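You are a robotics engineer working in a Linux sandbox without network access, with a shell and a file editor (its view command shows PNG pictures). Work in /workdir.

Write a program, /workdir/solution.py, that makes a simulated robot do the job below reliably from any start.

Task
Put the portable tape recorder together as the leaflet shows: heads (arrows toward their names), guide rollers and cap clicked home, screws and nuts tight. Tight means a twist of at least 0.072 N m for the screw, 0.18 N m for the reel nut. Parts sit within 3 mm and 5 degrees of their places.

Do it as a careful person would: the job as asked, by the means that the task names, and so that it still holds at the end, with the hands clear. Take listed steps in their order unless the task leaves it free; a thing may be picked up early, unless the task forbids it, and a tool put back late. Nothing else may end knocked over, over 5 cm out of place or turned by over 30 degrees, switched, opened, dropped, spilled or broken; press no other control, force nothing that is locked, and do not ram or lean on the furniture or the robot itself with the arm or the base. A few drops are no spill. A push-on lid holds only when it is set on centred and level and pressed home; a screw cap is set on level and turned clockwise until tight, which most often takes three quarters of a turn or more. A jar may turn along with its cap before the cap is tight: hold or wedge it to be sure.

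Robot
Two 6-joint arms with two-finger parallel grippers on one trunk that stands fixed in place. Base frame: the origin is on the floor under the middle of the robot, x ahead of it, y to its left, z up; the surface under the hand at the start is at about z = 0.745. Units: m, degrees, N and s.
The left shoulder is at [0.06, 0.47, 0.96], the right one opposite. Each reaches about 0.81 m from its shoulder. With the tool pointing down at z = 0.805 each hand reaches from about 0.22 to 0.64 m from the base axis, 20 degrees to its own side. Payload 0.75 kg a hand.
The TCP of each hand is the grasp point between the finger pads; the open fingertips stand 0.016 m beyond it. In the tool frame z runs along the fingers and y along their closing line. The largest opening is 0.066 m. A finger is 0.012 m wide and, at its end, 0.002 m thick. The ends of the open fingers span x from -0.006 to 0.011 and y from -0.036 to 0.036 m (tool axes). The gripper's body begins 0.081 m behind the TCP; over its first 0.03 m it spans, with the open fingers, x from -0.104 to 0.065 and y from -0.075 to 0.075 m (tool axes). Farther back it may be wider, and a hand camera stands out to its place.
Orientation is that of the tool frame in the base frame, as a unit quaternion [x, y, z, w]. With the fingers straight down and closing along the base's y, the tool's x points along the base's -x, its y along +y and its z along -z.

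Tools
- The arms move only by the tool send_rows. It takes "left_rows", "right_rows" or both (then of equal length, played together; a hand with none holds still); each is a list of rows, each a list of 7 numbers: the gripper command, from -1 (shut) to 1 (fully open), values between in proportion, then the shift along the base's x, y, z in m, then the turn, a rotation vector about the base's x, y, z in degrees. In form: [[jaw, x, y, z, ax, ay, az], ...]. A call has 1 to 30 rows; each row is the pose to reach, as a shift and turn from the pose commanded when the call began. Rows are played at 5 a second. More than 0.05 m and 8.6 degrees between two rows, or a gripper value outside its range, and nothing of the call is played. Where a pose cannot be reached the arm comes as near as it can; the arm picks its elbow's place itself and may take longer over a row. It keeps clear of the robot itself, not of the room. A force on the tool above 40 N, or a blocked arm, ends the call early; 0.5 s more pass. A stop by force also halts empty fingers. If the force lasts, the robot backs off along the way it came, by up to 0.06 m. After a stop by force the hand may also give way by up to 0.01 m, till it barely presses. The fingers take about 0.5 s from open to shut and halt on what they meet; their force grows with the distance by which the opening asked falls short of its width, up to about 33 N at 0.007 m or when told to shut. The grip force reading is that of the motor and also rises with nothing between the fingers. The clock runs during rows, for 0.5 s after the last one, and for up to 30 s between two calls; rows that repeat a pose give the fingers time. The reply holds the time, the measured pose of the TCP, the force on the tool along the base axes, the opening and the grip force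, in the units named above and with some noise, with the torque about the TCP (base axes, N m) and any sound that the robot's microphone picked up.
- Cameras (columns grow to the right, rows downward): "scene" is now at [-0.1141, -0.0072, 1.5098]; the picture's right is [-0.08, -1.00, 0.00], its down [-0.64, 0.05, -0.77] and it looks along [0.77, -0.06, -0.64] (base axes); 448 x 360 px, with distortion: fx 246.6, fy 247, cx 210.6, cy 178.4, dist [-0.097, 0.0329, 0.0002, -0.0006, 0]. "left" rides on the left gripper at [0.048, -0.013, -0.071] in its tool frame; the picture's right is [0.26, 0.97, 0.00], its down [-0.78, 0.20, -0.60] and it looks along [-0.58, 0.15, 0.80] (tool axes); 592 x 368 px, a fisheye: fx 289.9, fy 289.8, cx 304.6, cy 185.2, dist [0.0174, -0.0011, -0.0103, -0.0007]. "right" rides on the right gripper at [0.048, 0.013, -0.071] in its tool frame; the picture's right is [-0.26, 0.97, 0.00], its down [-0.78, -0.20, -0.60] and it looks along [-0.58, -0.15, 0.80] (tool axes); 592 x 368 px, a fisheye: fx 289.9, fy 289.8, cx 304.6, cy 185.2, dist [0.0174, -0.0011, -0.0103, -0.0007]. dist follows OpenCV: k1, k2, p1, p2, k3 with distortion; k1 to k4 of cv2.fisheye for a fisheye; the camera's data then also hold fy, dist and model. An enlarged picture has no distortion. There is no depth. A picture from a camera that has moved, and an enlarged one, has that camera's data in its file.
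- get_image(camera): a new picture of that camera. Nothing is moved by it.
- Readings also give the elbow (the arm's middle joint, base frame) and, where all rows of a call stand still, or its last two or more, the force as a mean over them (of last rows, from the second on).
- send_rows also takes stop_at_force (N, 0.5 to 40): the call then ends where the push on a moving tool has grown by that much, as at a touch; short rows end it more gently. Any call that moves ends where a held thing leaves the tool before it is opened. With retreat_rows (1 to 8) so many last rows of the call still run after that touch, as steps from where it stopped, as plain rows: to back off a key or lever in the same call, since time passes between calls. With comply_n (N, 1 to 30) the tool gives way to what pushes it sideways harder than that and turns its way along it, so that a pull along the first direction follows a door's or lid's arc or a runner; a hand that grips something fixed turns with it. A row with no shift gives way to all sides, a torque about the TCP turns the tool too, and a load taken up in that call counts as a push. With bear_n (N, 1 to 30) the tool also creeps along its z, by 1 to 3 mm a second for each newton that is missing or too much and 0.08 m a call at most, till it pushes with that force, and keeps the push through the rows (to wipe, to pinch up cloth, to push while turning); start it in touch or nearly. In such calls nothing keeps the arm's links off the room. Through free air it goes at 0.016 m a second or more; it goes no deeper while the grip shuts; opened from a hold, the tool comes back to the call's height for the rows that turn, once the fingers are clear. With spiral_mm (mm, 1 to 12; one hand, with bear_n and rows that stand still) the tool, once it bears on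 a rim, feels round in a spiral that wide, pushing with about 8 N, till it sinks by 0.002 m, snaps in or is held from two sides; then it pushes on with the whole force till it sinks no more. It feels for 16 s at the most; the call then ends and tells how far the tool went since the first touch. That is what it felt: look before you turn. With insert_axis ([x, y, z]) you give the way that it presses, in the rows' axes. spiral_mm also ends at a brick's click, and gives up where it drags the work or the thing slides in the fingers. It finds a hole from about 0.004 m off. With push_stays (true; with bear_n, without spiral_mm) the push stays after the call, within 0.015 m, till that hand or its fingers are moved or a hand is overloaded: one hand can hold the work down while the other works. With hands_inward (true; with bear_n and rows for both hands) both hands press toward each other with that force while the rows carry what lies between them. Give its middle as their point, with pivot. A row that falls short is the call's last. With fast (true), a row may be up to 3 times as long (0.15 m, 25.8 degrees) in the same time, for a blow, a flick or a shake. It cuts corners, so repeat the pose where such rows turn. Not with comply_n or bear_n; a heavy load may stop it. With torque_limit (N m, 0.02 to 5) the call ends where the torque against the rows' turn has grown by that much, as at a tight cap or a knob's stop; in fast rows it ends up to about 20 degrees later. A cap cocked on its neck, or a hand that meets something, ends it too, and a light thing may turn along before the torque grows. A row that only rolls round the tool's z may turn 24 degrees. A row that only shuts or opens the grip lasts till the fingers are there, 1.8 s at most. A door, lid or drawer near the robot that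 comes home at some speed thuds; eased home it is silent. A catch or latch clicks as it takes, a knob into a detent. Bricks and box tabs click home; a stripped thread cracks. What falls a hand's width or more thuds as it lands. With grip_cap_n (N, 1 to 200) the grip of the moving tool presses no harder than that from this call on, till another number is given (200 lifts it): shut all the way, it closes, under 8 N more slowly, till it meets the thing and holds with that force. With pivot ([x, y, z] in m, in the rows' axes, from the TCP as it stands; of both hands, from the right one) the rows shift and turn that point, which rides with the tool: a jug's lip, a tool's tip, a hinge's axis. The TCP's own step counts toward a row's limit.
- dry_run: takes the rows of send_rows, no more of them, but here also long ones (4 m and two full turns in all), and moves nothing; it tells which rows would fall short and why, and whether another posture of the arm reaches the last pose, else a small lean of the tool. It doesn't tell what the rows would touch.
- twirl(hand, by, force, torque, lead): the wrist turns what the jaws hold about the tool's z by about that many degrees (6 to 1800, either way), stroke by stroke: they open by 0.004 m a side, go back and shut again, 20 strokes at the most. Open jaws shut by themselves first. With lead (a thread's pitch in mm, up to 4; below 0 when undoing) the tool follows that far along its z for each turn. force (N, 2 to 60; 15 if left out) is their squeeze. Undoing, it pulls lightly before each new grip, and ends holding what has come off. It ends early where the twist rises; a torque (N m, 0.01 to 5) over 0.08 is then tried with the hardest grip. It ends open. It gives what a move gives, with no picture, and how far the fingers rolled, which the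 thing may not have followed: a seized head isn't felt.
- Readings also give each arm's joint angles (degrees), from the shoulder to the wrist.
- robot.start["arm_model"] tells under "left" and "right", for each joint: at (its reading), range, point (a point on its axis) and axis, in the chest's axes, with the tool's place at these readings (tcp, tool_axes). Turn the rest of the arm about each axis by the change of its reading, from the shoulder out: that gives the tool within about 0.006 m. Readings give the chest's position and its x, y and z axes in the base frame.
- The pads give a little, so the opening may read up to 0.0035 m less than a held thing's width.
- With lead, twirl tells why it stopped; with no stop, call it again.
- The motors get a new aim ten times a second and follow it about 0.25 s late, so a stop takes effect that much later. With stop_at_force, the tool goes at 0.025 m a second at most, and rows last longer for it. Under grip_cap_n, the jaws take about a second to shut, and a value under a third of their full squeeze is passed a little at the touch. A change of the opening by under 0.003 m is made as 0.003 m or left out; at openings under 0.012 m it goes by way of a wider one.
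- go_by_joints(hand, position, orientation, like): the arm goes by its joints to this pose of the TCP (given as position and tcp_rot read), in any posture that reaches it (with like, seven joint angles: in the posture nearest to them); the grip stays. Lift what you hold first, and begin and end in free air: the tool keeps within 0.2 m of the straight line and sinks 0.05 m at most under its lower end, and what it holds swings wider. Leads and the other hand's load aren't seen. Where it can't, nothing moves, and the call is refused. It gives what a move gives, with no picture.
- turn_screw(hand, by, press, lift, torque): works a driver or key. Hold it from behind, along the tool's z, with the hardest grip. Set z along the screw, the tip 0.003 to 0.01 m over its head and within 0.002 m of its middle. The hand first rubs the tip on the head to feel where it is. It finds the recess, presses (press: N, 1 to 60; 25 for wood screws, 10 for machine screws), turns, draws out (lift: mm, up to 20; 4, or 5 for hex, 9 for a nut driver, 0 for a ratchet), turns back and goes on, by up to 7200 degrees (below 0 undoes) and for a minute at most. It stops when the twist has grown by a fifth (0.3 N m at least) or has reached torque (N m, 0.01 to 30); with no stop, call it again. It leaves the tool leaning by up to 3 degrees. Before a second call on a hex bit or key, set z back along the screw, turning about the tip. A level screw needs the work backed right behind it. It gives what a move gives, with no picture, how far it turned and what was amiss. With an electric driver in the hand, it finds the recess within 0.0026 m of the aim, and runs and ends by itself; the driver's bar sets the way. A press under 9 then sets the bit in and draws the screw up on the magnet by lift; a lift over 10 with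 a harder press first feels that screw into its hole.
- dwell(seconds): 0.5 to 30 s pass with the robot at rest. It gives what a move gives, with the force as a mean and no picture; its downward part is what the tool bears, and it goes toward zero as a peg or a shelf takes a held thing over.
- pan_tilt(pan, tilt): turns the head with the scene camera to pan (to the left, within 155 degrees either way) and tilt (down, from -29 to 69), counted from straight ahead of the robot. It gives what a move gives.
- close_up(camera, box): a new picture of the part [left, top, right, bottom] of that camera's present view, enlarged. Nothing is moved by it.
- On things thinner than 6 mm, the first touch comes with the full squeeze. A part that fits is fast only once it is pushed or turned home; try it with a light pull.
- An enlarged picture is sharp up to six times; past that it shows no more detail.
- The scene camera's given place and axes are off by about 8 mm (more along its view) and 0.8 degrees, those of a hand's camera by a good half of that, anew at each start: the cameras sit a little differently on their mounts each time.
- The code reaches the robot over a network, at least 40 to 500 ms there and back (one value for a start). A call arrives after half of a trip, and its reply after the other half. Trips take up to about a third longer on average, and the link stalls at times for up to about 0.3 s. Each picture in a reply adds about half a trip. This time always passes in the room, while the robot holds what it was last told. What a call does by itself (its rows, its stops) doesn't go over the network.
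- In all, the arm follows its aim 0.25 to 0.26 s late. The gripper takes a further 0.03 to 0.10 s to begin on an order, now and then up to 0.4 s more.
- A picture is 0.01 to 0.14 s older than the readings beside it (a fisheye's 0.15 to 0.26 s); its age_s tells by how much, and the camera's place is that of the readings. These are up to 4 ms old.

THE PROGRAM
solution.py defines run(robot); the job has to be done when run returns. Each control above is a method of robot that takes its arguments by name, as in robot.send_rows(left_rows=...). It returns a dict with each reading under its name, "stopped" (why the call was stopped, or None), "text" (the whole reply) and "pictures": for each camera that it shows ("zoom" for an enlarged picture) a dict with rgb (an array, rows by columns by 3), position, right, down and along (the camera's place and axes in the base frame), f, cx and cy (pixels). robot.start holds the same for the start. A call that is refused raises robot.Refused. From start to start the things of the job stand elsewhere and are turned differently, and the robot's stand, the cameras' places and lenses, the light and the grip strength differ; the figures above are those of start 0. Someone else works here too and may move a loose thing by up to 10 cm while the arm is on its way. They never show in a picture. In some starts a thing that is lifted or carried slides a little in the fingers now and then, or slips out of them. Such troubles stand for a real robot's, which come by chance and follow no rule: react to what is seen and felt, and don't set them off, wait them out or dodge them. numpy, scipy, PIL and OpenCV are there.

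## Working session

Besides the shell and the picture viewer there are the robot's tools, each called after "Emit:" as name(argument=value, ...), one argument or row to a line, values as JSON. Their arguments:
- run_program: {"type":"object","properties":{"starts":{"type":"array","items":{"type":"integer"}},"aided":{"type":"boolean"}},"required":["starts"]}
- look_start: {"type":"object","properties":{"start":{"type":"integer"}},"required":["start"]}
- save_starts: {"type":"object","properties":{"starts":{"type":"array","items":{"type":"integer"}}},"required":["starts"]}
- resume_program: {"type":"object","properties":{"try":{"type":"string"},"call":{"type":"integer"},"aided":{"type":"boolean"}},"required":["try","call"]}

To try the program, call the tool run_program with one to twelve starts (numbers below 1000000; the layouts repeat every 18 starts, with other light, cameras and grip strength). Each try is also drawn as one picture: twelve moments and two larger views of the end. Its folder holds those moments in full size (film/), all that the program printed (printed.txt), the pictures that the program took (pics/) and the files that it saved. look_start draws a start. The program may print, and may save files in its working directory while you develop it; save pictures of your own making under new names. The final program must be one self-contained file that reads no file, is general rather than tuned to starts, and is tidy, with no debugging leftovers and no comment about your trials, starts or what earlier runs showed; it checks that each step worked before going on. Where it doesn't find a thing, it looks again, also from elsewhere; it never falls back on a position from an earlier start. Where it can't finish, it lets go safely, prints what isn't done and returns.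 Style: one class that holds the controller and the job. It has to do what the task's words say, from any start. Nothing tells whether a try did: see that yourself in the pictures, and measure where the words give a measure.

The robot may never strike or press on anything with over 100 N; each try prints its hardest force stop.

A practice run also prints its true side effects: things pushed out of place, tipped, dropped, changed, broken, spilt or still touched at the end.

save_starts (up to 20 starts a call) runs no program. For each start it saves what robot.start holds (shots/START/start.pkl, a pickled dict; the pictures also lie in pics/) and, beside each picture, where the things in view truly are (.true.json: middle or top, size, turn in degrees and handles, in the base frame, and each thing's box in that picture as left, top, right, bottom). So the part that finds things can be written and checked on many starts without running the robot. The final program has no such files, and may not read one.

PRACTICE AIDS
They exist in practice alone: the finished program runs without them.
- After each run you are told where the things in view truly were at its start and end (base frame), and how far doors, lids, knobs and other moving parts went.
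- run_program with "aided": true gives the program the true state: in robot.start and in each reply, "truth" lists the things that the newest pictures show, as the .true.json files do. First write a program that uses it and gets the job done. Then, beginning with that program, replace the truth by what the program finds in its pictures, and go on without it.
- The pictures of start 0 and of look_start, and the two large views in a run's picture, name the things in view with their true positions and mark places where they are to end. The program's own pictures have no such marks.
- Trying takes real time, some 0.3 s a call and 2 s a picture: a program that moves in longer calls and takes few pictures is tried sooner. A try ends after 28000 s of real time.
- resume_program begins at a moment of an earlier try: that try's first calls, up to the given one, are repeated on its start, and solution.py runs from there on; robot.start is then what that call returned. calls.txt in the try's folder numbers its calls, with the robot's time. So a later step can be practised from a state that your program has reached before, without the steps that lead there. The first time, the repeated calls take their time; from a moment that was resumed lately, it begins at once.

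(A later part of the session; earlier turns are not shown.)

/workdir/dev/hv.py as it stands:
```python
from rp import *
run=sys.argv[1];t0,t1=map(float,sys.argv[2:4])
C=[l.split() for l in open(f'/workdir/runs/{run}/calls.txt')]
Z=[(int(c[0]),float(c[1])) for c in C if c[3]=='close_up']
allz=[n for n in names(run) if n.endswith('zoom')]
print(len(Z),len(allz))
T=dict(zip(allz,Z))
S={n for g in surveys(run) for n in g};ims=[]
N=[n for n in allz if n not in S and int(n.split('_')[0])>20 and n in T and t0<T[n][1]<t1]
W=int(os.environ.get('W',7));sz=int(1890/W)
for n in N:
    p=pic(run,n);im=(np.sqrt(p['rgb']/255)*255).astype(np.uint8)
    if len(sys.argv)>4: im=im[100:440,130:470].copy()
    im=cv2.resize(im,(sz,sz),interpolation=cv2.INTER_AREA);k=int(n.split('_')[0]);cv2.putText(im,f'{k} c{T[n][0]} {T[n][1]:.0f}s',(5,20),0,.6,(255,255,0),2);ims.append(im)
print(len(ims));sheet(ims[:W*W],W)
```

View /workdir/dev/m.png

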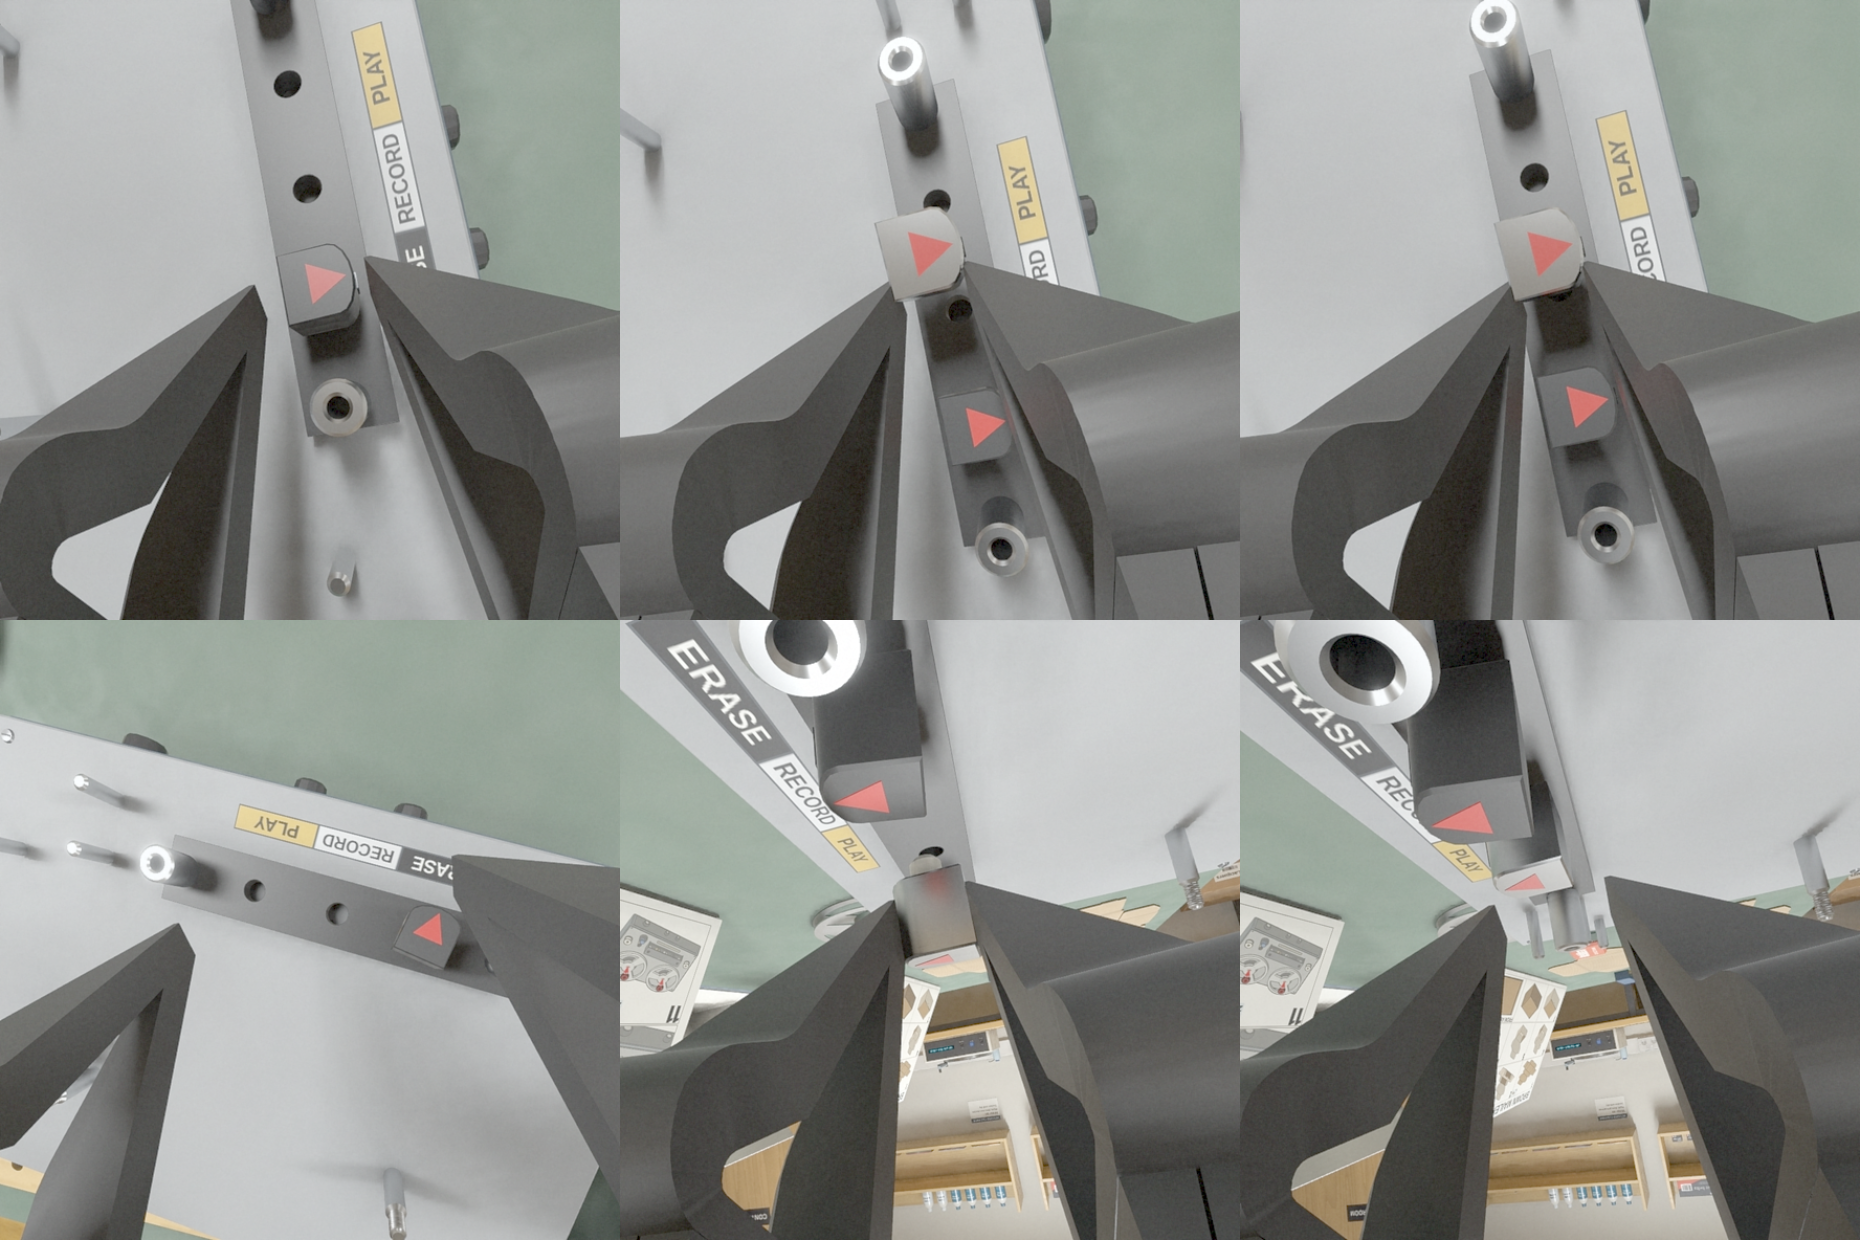

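View /workdir/dev/m0.png

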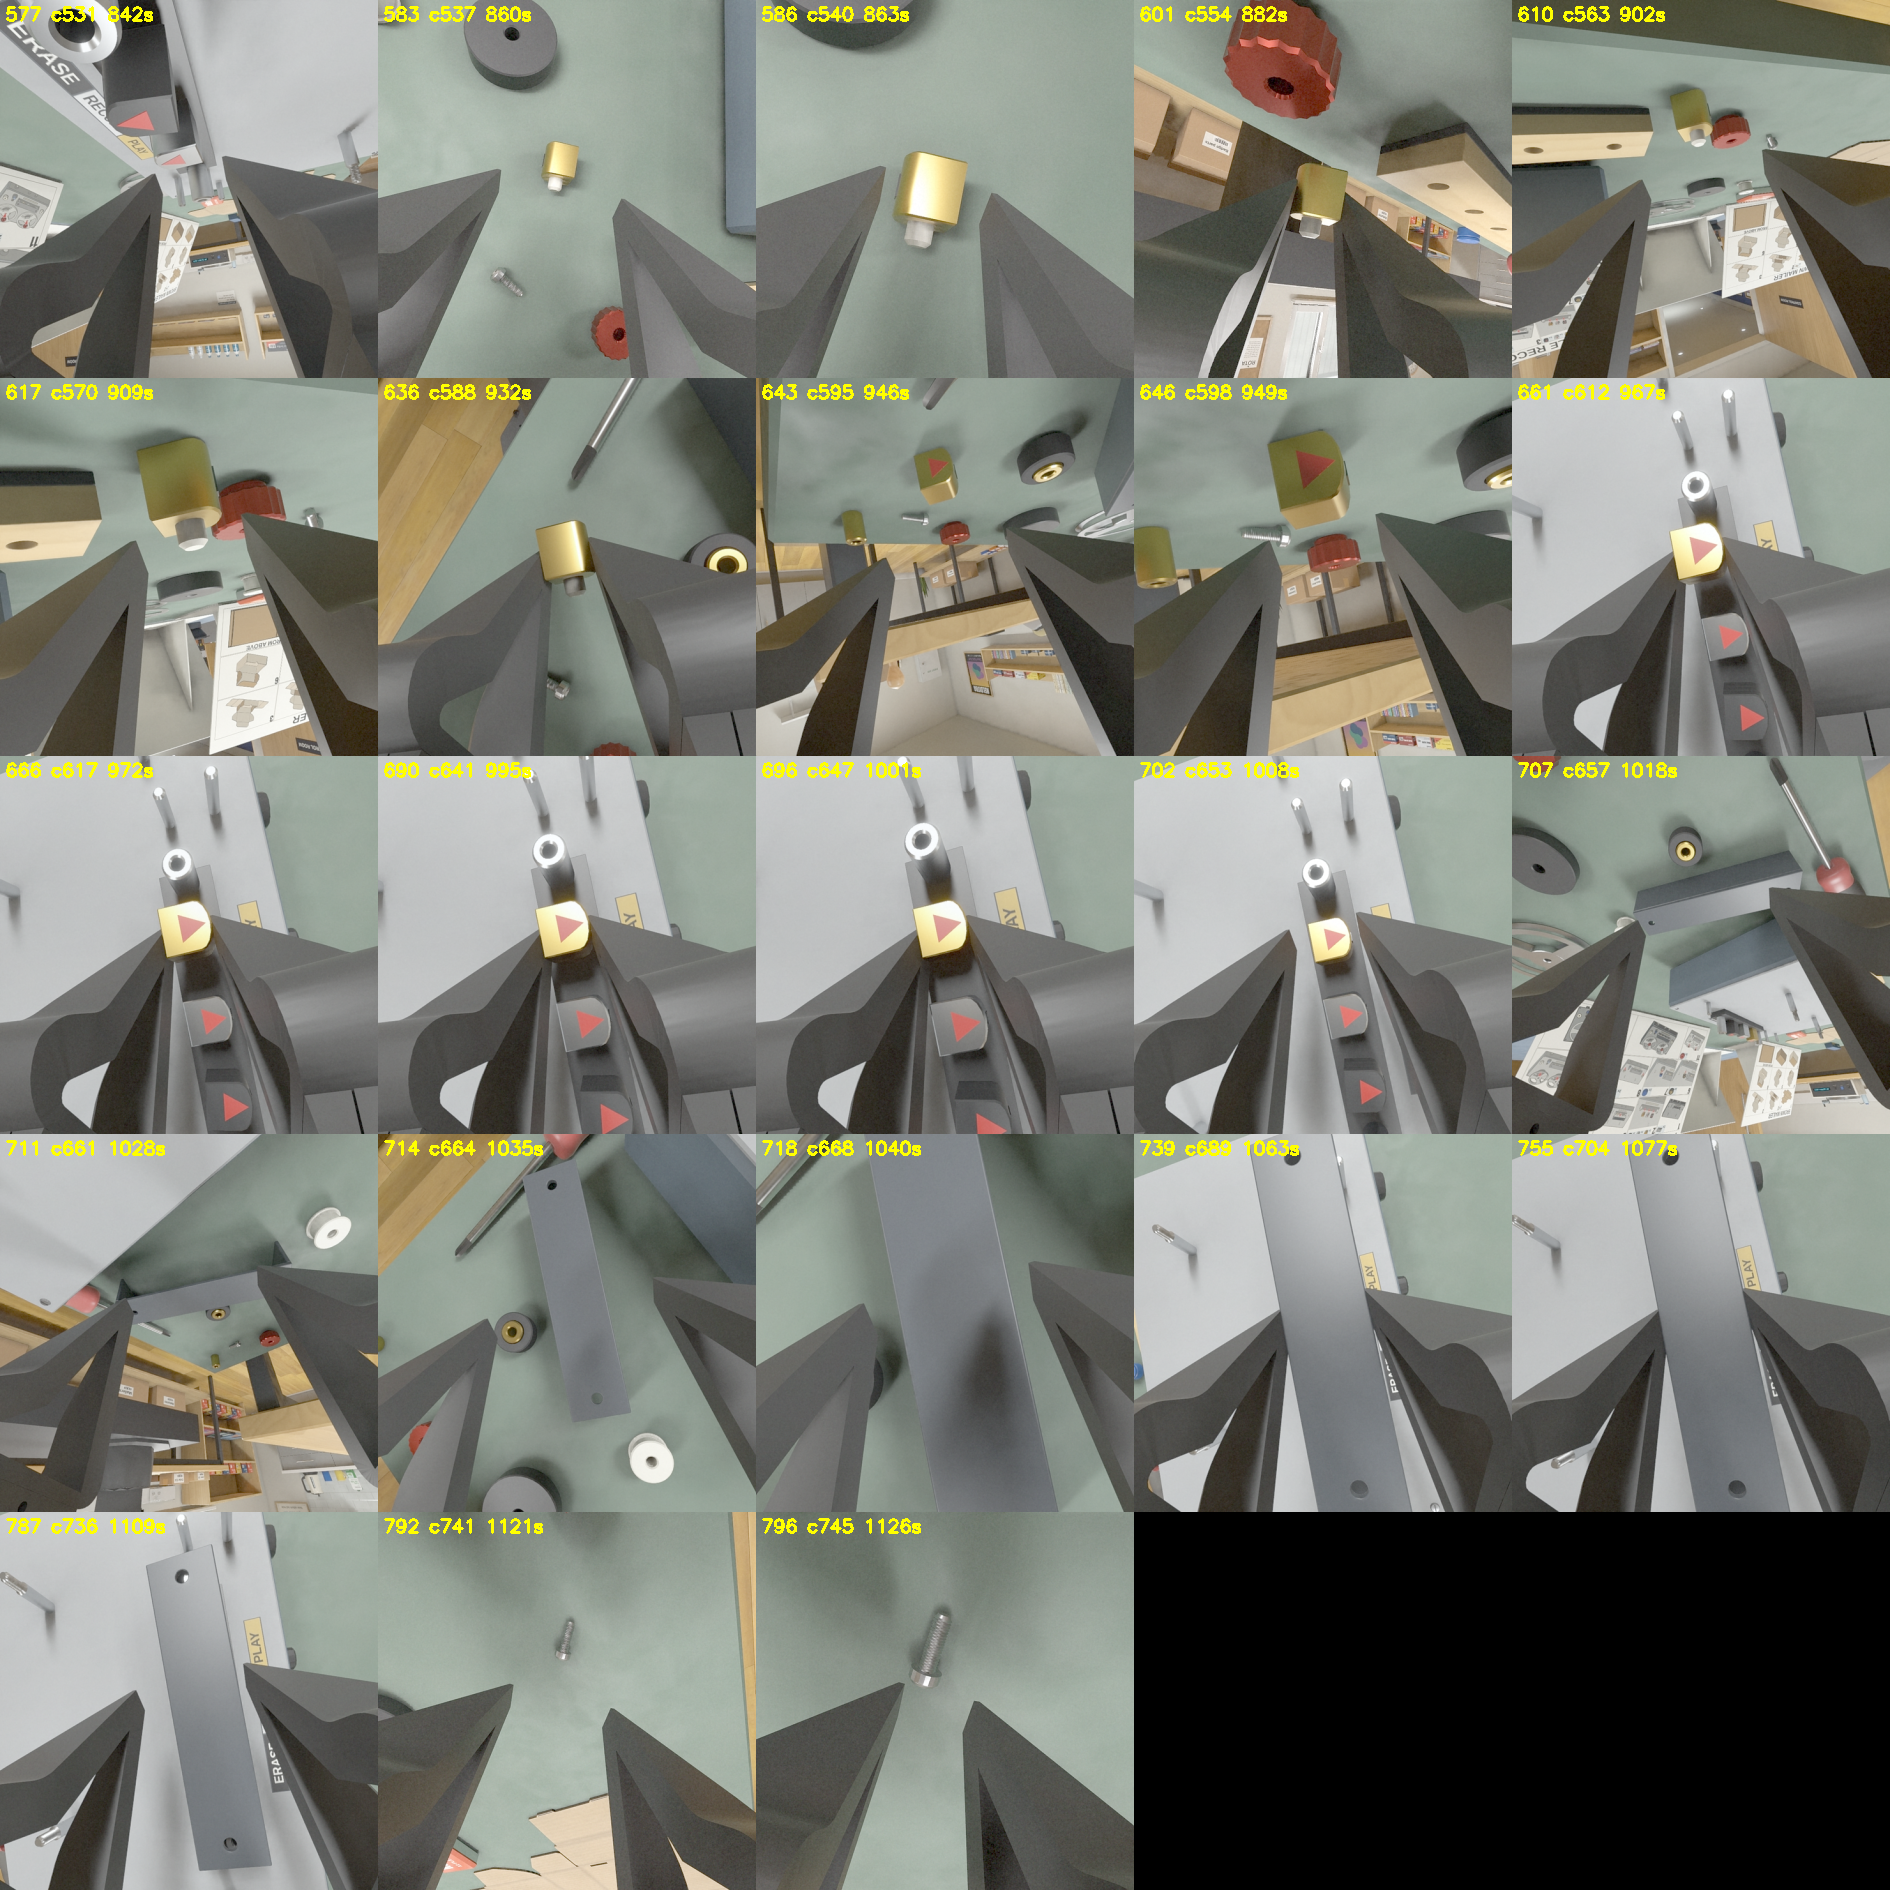

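```bash
cd /workdir/dev; cat ../runs/038_start295/printed.txt; W=6 python3 hv.py 038_start295 1400 1900; cat src/b_shapes.py
```

```text
guide roller: the guide roller is not where it was
169 169
34


# ---------------------------------------------------------------- shapes
# A shape is a list of pieces. A piece has edges to look for (rows of two ends, the normals of the two faces that meet
# there, and whether the edge is sharp), or it is a convex lump that hides things, or a painted patch.

def piece(points, edges=np.zeros((0, 13)), planes=None, paint=None, facing=None):
    return [SimpleNamespace(points=points, edges=edges, planes=planes, paint=paint, facing=facing)]


def disc(radius, x=0, y=0, corners=24):
    angle = np.arange(corners) * 2 * np.pi / corners
    return np.c_[x + radius * np.cos(angle), y + radius * np.sin(angle)]


def oblong(x0, x1, y0, y1):
    return np.array([[x0, y0], [x1, y0], [x1, y1], [x0, y1]], float)


def level(outline, z):
    return np.c_[outline, np.full(len(outline), float(z))] * MM


def lump(points, paint=None):
    return piece(points, planes=np.unique(ConvexHull(points).equations.round(6), axis=0), paint=paint)


def core(radius, z0, z1, paint=None, x=0, y=0):
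    """The inside of a turned body: it hides and is painted, but has no edges of its own."""
    ring = disc(radius - 0.1, x, y, 32 if radius > 20 else 16)
    return lump(np.vstack([level(ring, z0), level(ring, z1)]), paint)


def mark(outline, z, paint=None):
    """A closed line on a face that looks up."""
    ring = level(outline, z)
    up = np.tile((0., 0., 1.), (len(ring), 1))
    return piece(ring, np.c_[ring, np.roll(ring, -1, 0), up, up, up[:, 2]], paint=paint, facing=up[0])


def loft(low, high, paint=None, rims=(True, True), creases=True):
    """The convex body between two level rings of corners that run anticlockwise."""
    next_low, next_high, one = np.roll(low, -1, 0), np.roll(high, -1, 0), np.ones((len(low), 1))
    side = unit(np.cross(next_low - low, high - low))
    before = np.roll(side, 1, 0)
    edges = [np.c_[low, high, side, before, creases & ((side * before).sum(1) < 0.8)]]
    if rims[0]:
        edges.append(np.c_[low, next_low, side, one * (0, 0, -1), one * creases])
    if rims[1]:
        edges.append(np.c_[high, next_high, side, one * (0, 0, 1), one * creases])
    body = lump(np.vstack([low, high]), paint)
    body[0].edges = np.vstack(edges)
    return body


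def prism(outline, z0, z1, paint=None, **options):
    return loft(level(outline, z0), level(outline, z1), paint, **options)


def lathe(profile, x=0, y=0):
    """The edges of a turned surface. Its profile (radius, z) has the material on its left; its ends are not edges."""
    profile = np.array(profile, float)
    corners = int(np.clip(12 * np.sqrt(profile[:, 0].max()), 20, 96))
    angle, one = (np.arange(corners) + 0.5) * 2 * np.pi / corners, np.ones((corners, 1))
    steps = unit(np.diff(profile, axis=0))
    faces = [np.c_[dz * np.cos(angle), dz * np.sin(angle), -dr * one] for dr, dz in steps]
    rings = [level(disc(radius, x, y, corners), z) for radius, z in profile]
    edges = [np.c_[rings[i], np.roll(rings[i], -1, 0), faces[i - 1], faces[i], one] for i in range(1, len(steps))]
    edges += [np.c_[rings[i], rings[i + 1], faces[i], np.roll(faces[i], 1, 0), 0 * one]
              for i in range(len(steps)) if steps[i, 1] > 0.1]
    return piece(np.vstack(rings), np.vstack(edges))


def placed(shape, pose):
    axes, moved = pose[:3, :3], []
    for old in shape:
        edges, planes = old.edges, old.planes
        edges = np.c_[carry(pose, edges[:, :3]), carry(pose, edges[:, 3:6]),
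                      edges[:, 6:9] @ axes.T, edges[:, 9:12] @ axes.T, edges[:, 12]]
        if planes is not None:
            normals = planes[:, :3] @ axes.T
            planes = np.c_[normals, planes[:, 3] - normals @ pose[:3, 3]]
        moved += piece(carry(pose, old.points), edges, planes, old.paint, None if old.facing is None else axes @ old.facing)
    return moved


def lumps(shape):
    return [each for each in shape if each.planes is not None]


def corners_of(shape):
    return np.vstack([each.points for each in lumps(shape)])


def barrel(radius, z0, z1):
    return [(0, z0), (radius - 0.8, z0), (radius, z0 + 0.8), (radius, z1 - 0.8), (radius - 0.8, z1)]


def bore(radius, top):
    return [(radius + 0.8, top), (radius, top - 0.8), (radius, top - 5)]


def pin(radius, z0, z1, x, y):
    return (lathe([(radius, z0), (radius, z1 - 1), (radius - 1, z1), (0, z1)], x, y)
            + core(radius, z0, z1 - 0.9, None, x, y))


def head_shape(paint):
    half = np.array([(1.5, -8.8), (4, -8.5), (6.4, -7.6), (8.3, -6), (9, -3.3), (9, 8.8)])
    plan = np.r_[half, half[::-1] * (-1, 1)]
    body = prism(plan, 0.5, 18.4, paint) + mark(0.94 * plan, 19) + prism(oblong(-2, 2, -9.2, -8), 5.5, 13.5)
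    peg = lathe([(0, -7.8), (2, -7.8), (4, -5.9), (3.8, 0)]) + core(3.87, -6.2, 0, "white") + core(2, -7.7, -6, "white")
    return body + peg + mark([(0, -7.1), (5.2, 2), (-5.2, 2)], 19.2, "red")


def cover_shape():
    holes = mark(disc(3.15, -64), 34) + mark(disc(3.15, 64), 34)
    walls = prism(oblong(-75, -72, -16.5, 16.5), 0, 34, "dark") + prism(oblong(72, 75, -16.5, 16.5), 0, 34, "dark")
    for wall in walls:
        wall.edges = wall.edges[np.minimum(wall.edges[:, 2], wall.edges[:, 5]) < 30 * MM]
    top = prism(oblong(-75, 75, -16.5, 16.5), 31, 34, "slate", rims=(False, True))
    back = prism(oblong(-75, 75, 14, 16.5), 0, 31, "dark", rims=(True, False))
    return top + walls + back + holes


def reel_shape():
    """Its painted disc is too thin to hide anything; its hub, spokes and rim do that."""
    def arc(radius, first, last, count):
        angles = np.radians(np.linspace(first, last, count))
        return radius * np.c_[np.cos(angles), np.sin(angles)]

    shape = lathe([(9, 11)] + bore(4.3, 11)) + core(63.5, 9.8, 10.1, "steel") + core(22, 0.1, 10)
    for z in (1.3, 11):
        shape += lathe([(55, z - 1.3), (63.5, z - 1.3), (63.5, z), (55, z)])
    third = mark(np.r_[arc(55, 15.75, 104.25, 12), arc(21.2, 91.5, 28.5, 8)], 11, "gap")
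    spoke = np.r_[arc(55, -15.5, 15.5, 2), arc(21, -28, 28, 2)]
    for outline in (spoke, *(np.r_[arc(63.3, angle, angle + 30, 4), arc(56, angle, angle + 30, 2)] for angle in range(0, 120, 30))):
        third += lump(np.vstack([level(outline, z) for z in (0.1, 10.9)]))
    return shape + [each for angle in (0, 120, 240) for each in placed(third, turn("z", angle))]


def guide_shape():
    profile = barrel(12.5, 0, 18)
    profile[3:3] = [(12.5, 2.1), (10.4, 2.8), (10.4, 15.2), (12.5, 15.9)]
    return (lathe(profile + bore(3.2, 18))
            + core(12.5, 0.9, 2, "white") + core(10.4, 1, 17, "white") + core(12.5, 16, 17.1, "white"))


def screw_shape():
    return (lathe([(0, 0), (1.5, 0), (2.3, 1.2), (2.3, 15.8), (4.35, 15.8), (4.35, 18.75), (3.65, 20), (2.8, 20), (0, 17)])
            + core(2.3, 0.3, 15.8, "steel") + core(4.5, 15.8, 18.7, "steel") + core(3.7, 18.7, 19.9, "steel"))


def pinch_roller_shape():
    return (lathe(barrel(14, 2, 14) + [(8.3, 14), (7.5, 13.2)]) + lathe(barrel(7.5, 13, 16)[2:] + bore(3.3, 16))
            + core(14, 2.5, 13.3, "dark") + core(7.5, 0, 15.1) + mark(disc(7.5), 15.2, "gold") + mark(disc(3.3), 15.2, "dark"))


def recorder_shape():
    """In the recorder's frame: the middle of the deck, x to the right and y to the back."""
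    shape = mark(oblong(-148, 148, -103, 103), 0, "deck")
    shape += lump(np.vstack([level(oblong(-150, 150, -105, 105), z) for z in (-69.5, -2.5)]
                            + [level(oblong(-148, 148, -103, 103), 0)]), "dark")
    for x in (-38, 3, 100):
        shape += lump(np.vstack([level(oblong(x - 12, x + 12, -117, -105), z) for z in (-46, -22)]))
    shape += prism(oblong(-89, 53, -73, -47), 0, 8, "dark")
    for side in (-1, 1):
        shape += lathe([(3.9, 0), (3.9, 23.5), (0, 23.5)], 72 * side, 42) + core(3.9, 0, 23.4, None, 72 * side, 42)
        shape += pin(2.6, 23.5, 36.5, 72 * side, 42) + pin(2.92, 0, 17.3, 126 * side, -50)
        shape += mark(disc(2.87, 140.4 * side, 95), 0) + mark(disc(2.87, 140.4 * side, -95), 0)
    shape += pin(2.92, 0, 22, 85, -57) + pin(2.92, 0, 24, 85, -81)
    for x in (-52, -18, 16):
        shape += mark(disc(4.07, x, -60), 8)
    for x in (-82, 46):
        shape += lathe([(6.5, 8), (6.5, 30.7), (0, 30.7)], x, -60) + core(6.5, 8, 30.6, None, x, -60)
        shape += mark(disc(2.45, x, -60), 30.7)
    shape += lump(np.vstack([level(oblong(-70, 34, -93, -81), z) for z in (-1, 0.05)]))
    for x0, x1 in ((-69, -35), (-35, -1.4), (-1.4, 33)):
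        shape += mark(oblong(x0, x1, -91.6, -82.1), 0)
    return shape


def finger_rings(gap, side, z, margin=0.0, shutting=0):
    """A finger's cross-section (mm) at a height z of the tool frame; its tip is at z = 16."""
    back = 16 - z
    inner, outer = max(gap - shutting, 0) / 2 + 0.094 * back - margin, gap / 2 + 1.57 + 0.443 * back + margin
    return oblong(-2.08 - 0.358 * back - margin, 7.9 + 0.19 * back + margin, *sorted((side * inner, side * outer)))


def fingers_shape(gap, length=38, margin=0.0):
    return [each for side in (-1, 1) for each in loft(
        level(finger_rings(gap, side, 16 - length, margin), 16 - length),
        level(finger_rings(gap, side, 16, margin), 16 + margin), rims=(False, True), creases=False)]


def hand_points(gap):
    """Points all over the hand in the tool frame, as it shuts by 10 mm: those near the fingertips, and the rest."""
    def rim(ring, z, count):
        return np.vstack([level(np.linspace(a, b, count, endpoint=False), z) for a, b in zip(ring, np.roll(ring, -1, 0))])

    tips = [rim(finger_rings(gap, side, z, shutting=10), z, 2 + (z < 10)) for side in (-1, 1) for z in (16, 12, 8, 3, -3, -10)]
    rest = [rim(finger_rings(gap, side, z, shutting=10), z, 3) for side in (-1, 1) for z in (-20, -32, -44, -56)]
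    rest += [rim(oblong(-20, 20, -75, 75), z, 8) for z in (-81, -100)]
    rest += [rim(oblong(46, 65, -22, 22), z, 3) for z in (-73, -92)]
    rest += [rim(oblong(x - 10, x, -22, 22), z, 3) for x, z in ((-95, -96), (-75, -104), (-55, -113), (-104, -117))]
    rest += [rim(oblong(-32, 32, -32, 32), z, 2) for z in (-130, -170, -210)]
    return np.vstack(tips), np.vstack(rest)


# ---------------------------------------------------------------- parts
# A part's frame lies on its axis, with z up as it is fitted. The fingers take it across `width` at the height `grip`
# and may reach `room` past that. It leads with its end at `lead`, and is the same after a turn by `period`.

def kind(shape, width=0, grip=0, room=6, bite=9, period=10, lead=0, rests=((0, 0),), perches=(), usual=1, sides=(0,),
         offset=0, scale=None, arrow=False):
    corners = corners_of(shape)
    middle = np.array([0, 0, (corners[:, 2].min() + corners[:, 2].max()) / 2])

    def lying(tilt, side):
        pose = turn("y", tilt) @ turn("z", side) @ frame(origin=-middle)
        return frame(origin=(0, 0, -carry(pose, corners)[:, 2].min())) @ pose

    radius = np.linalg.norm(corners - middle, axis=1).max()
    holds = np.array([turn("z", side) @ shift(0, offset, grip) @ turn("z", flip) for side in sides for flip in (0, 180)])
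    return SimpleNamespace(shape=shape, width=width, room=room, bite=bite, period=period, lead=lead, holds=holds,
                           rests=[lying(*each) for each in rests], perches=[lying(*each) for each in perches], usual=usual,
                           middle=middle, radius=radius, scale=scale or radius / MM, arrow=arrow)


UPRIGHT, LYING, INVERTED = (0, 0), (90, 0), (180, 0)
HEAD = dict(width=18, grip=8.5, room=7, bite=2, period=360, lead=-8, rests=(LYING, (90, 180), (90, -90), INVERTED),
            perches=((90, 90), (116, 0), (116, 180)), usual=2, sides=(0, 90), arrow=True)
KINDS = {
    "erase head": kind(head_shape("dark"), **HEAD),
    "record head": kind(head_shape("silver"), **HEAD),
    "playback head": kind(head_shape("gold"), **HEAD),
    "head cover": kind(cover_shape(), 33, 32, period=360, scale=35),
    "screw": kind(screw_shape(), 9, 17.5, 4.2, rests=((81, 0),), perches=(INVERTED,), scale=7),
    "capstan sleeve": kind(lathe(barrel(7, 0, 20) + bore(3.3, 20)) + core(7, 0.5, 19.1, "gold")
                           + mark(disc(3.3), 19.2, "dark"), 14, 14, perches=(LYING,)),
    "pinch roller": kind(pinch_roller_shape(), 28, 11, 4, perches=(LYING,)),
    "roller cap": kind(lathe(barrel(9, 0, 12) + [(0, 12)]) + core(9, 0.5, 11.3, "blue"), 18, 8, perches=(LYING, INVERTED)),
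    "guide roller": kind(guide_shape(), 25, 14, 7, perches=(LYING,)),
    "reel table": kind(lathe(barrel(27, 0, 14) + bore(4.3, 14)) + core(27, 0.5, 13.1, "dark"), 54, 9, 7),
    "empty reel": kind(reel_shape(), 8.5, 9, 7, period=120, sides=(-30, -50, -10), offset=59.25),
    "reel nut": kind(lathe([(0, 5), (13.1, 5), (13.1, 15)] + bore(3.3, 15)) + core(13.1, 5, 14.8, "red")
                     + core(7, 0, 5, "red"), 26.5, 10.5, 7, perches=(LYING, INVERTED)),
}
CLUTTER = {
    "block": kind(prism(oblong(-100, 100, -18, 18), 0, 10, "gold"), period=180, scale=35),
    "screwdriver": kind(placed(lathe([(3, -115), (3, -10), (12, -10), (16, 50), (15, 85), (0, 90)]) + core(3, -115, -10, "steel")
                               + core(14, -10, 15, "red") + core(16, 15, 75, "dark") + core(15, 75, 90, "red"), turn("y", 90)),
                        period=360, scale=30),
}
THINGS = {**KINDS, **CLUTTER}
RECORDER = kind(recorder_shape(), period=360, scale=120)
DECK_TOP = [each for outline in (np.r_[oblong(-148, 148, -80, 80), oblong(-125, 125, 0, 103)], oblong(-130, -73, -101, -79),
                                 oblong(37, 130, -101, -79)) for each in lump(np.vstack([level(outline, z) for z in (-1, 0)]))]
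COVER_TOP = lump(np.vstack([level(oblong(-74, 74, -15.5, 15.5), z) for z in (33, 34)]))
PIN_PAIRS = [(72, 42, 16), (126, -50, 13)]


def seat(name, x, y, z, mouth, rest=0, task="set", pitch=0, through=None):
    """A part's place in the recorder's frame, the height at which it meets its pin or hole, and how far above its
    place it stops until it is pressed or screwed home."""
    return SimpleNamespace(name=name, pose=shift(x, y, z), clear=mouth - z - KINDS[name].lead, rest=rest, task=task, pitch=pitch,
                           through=through)


LEAFLET = [
    [seat(name, x, -60, 8, 8, 6.5, "click") for name, x in (("erase head", -52), ("record head", -18), ("playback head", 16))],
    [seat("head cover", -18, -60, 0, 31)],
    [seat("screw", x, -60, 19, 36.5, 5, "screw", 0.8, "head cover") for x in (-82, 46)],
    [seat("capstan sleeve", 85, -57, 0, 22), seat("pinch roller", 85, -81, 0, 24), seat("roller cap", 85, -81, 16, 24, 4, "click")],
    [seat("guide roller", x, -50, 0, 17.3, 5, "click") for x in (-126, 126)],
    [seat("reel table", x, 42, 0, 36.5) for x in (-72, 72)],
    [seat("empty reel", x, 42, 14, 36.5) for x in (-72, 72)],
    [seat("reel nut", x, 42, 25, 36.5, 5.5, "screw", 1) for x in (-72, 72)],
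]
SEATS = [each for step in LEAFLET for each in step]

# How far (mm) above its place the fingers stop following a part down its thread, and the twist (N m) that shows it tight.
THREADS = {"screw": (1.8, 0.075), "reel nut": (0, 0.2)}
```

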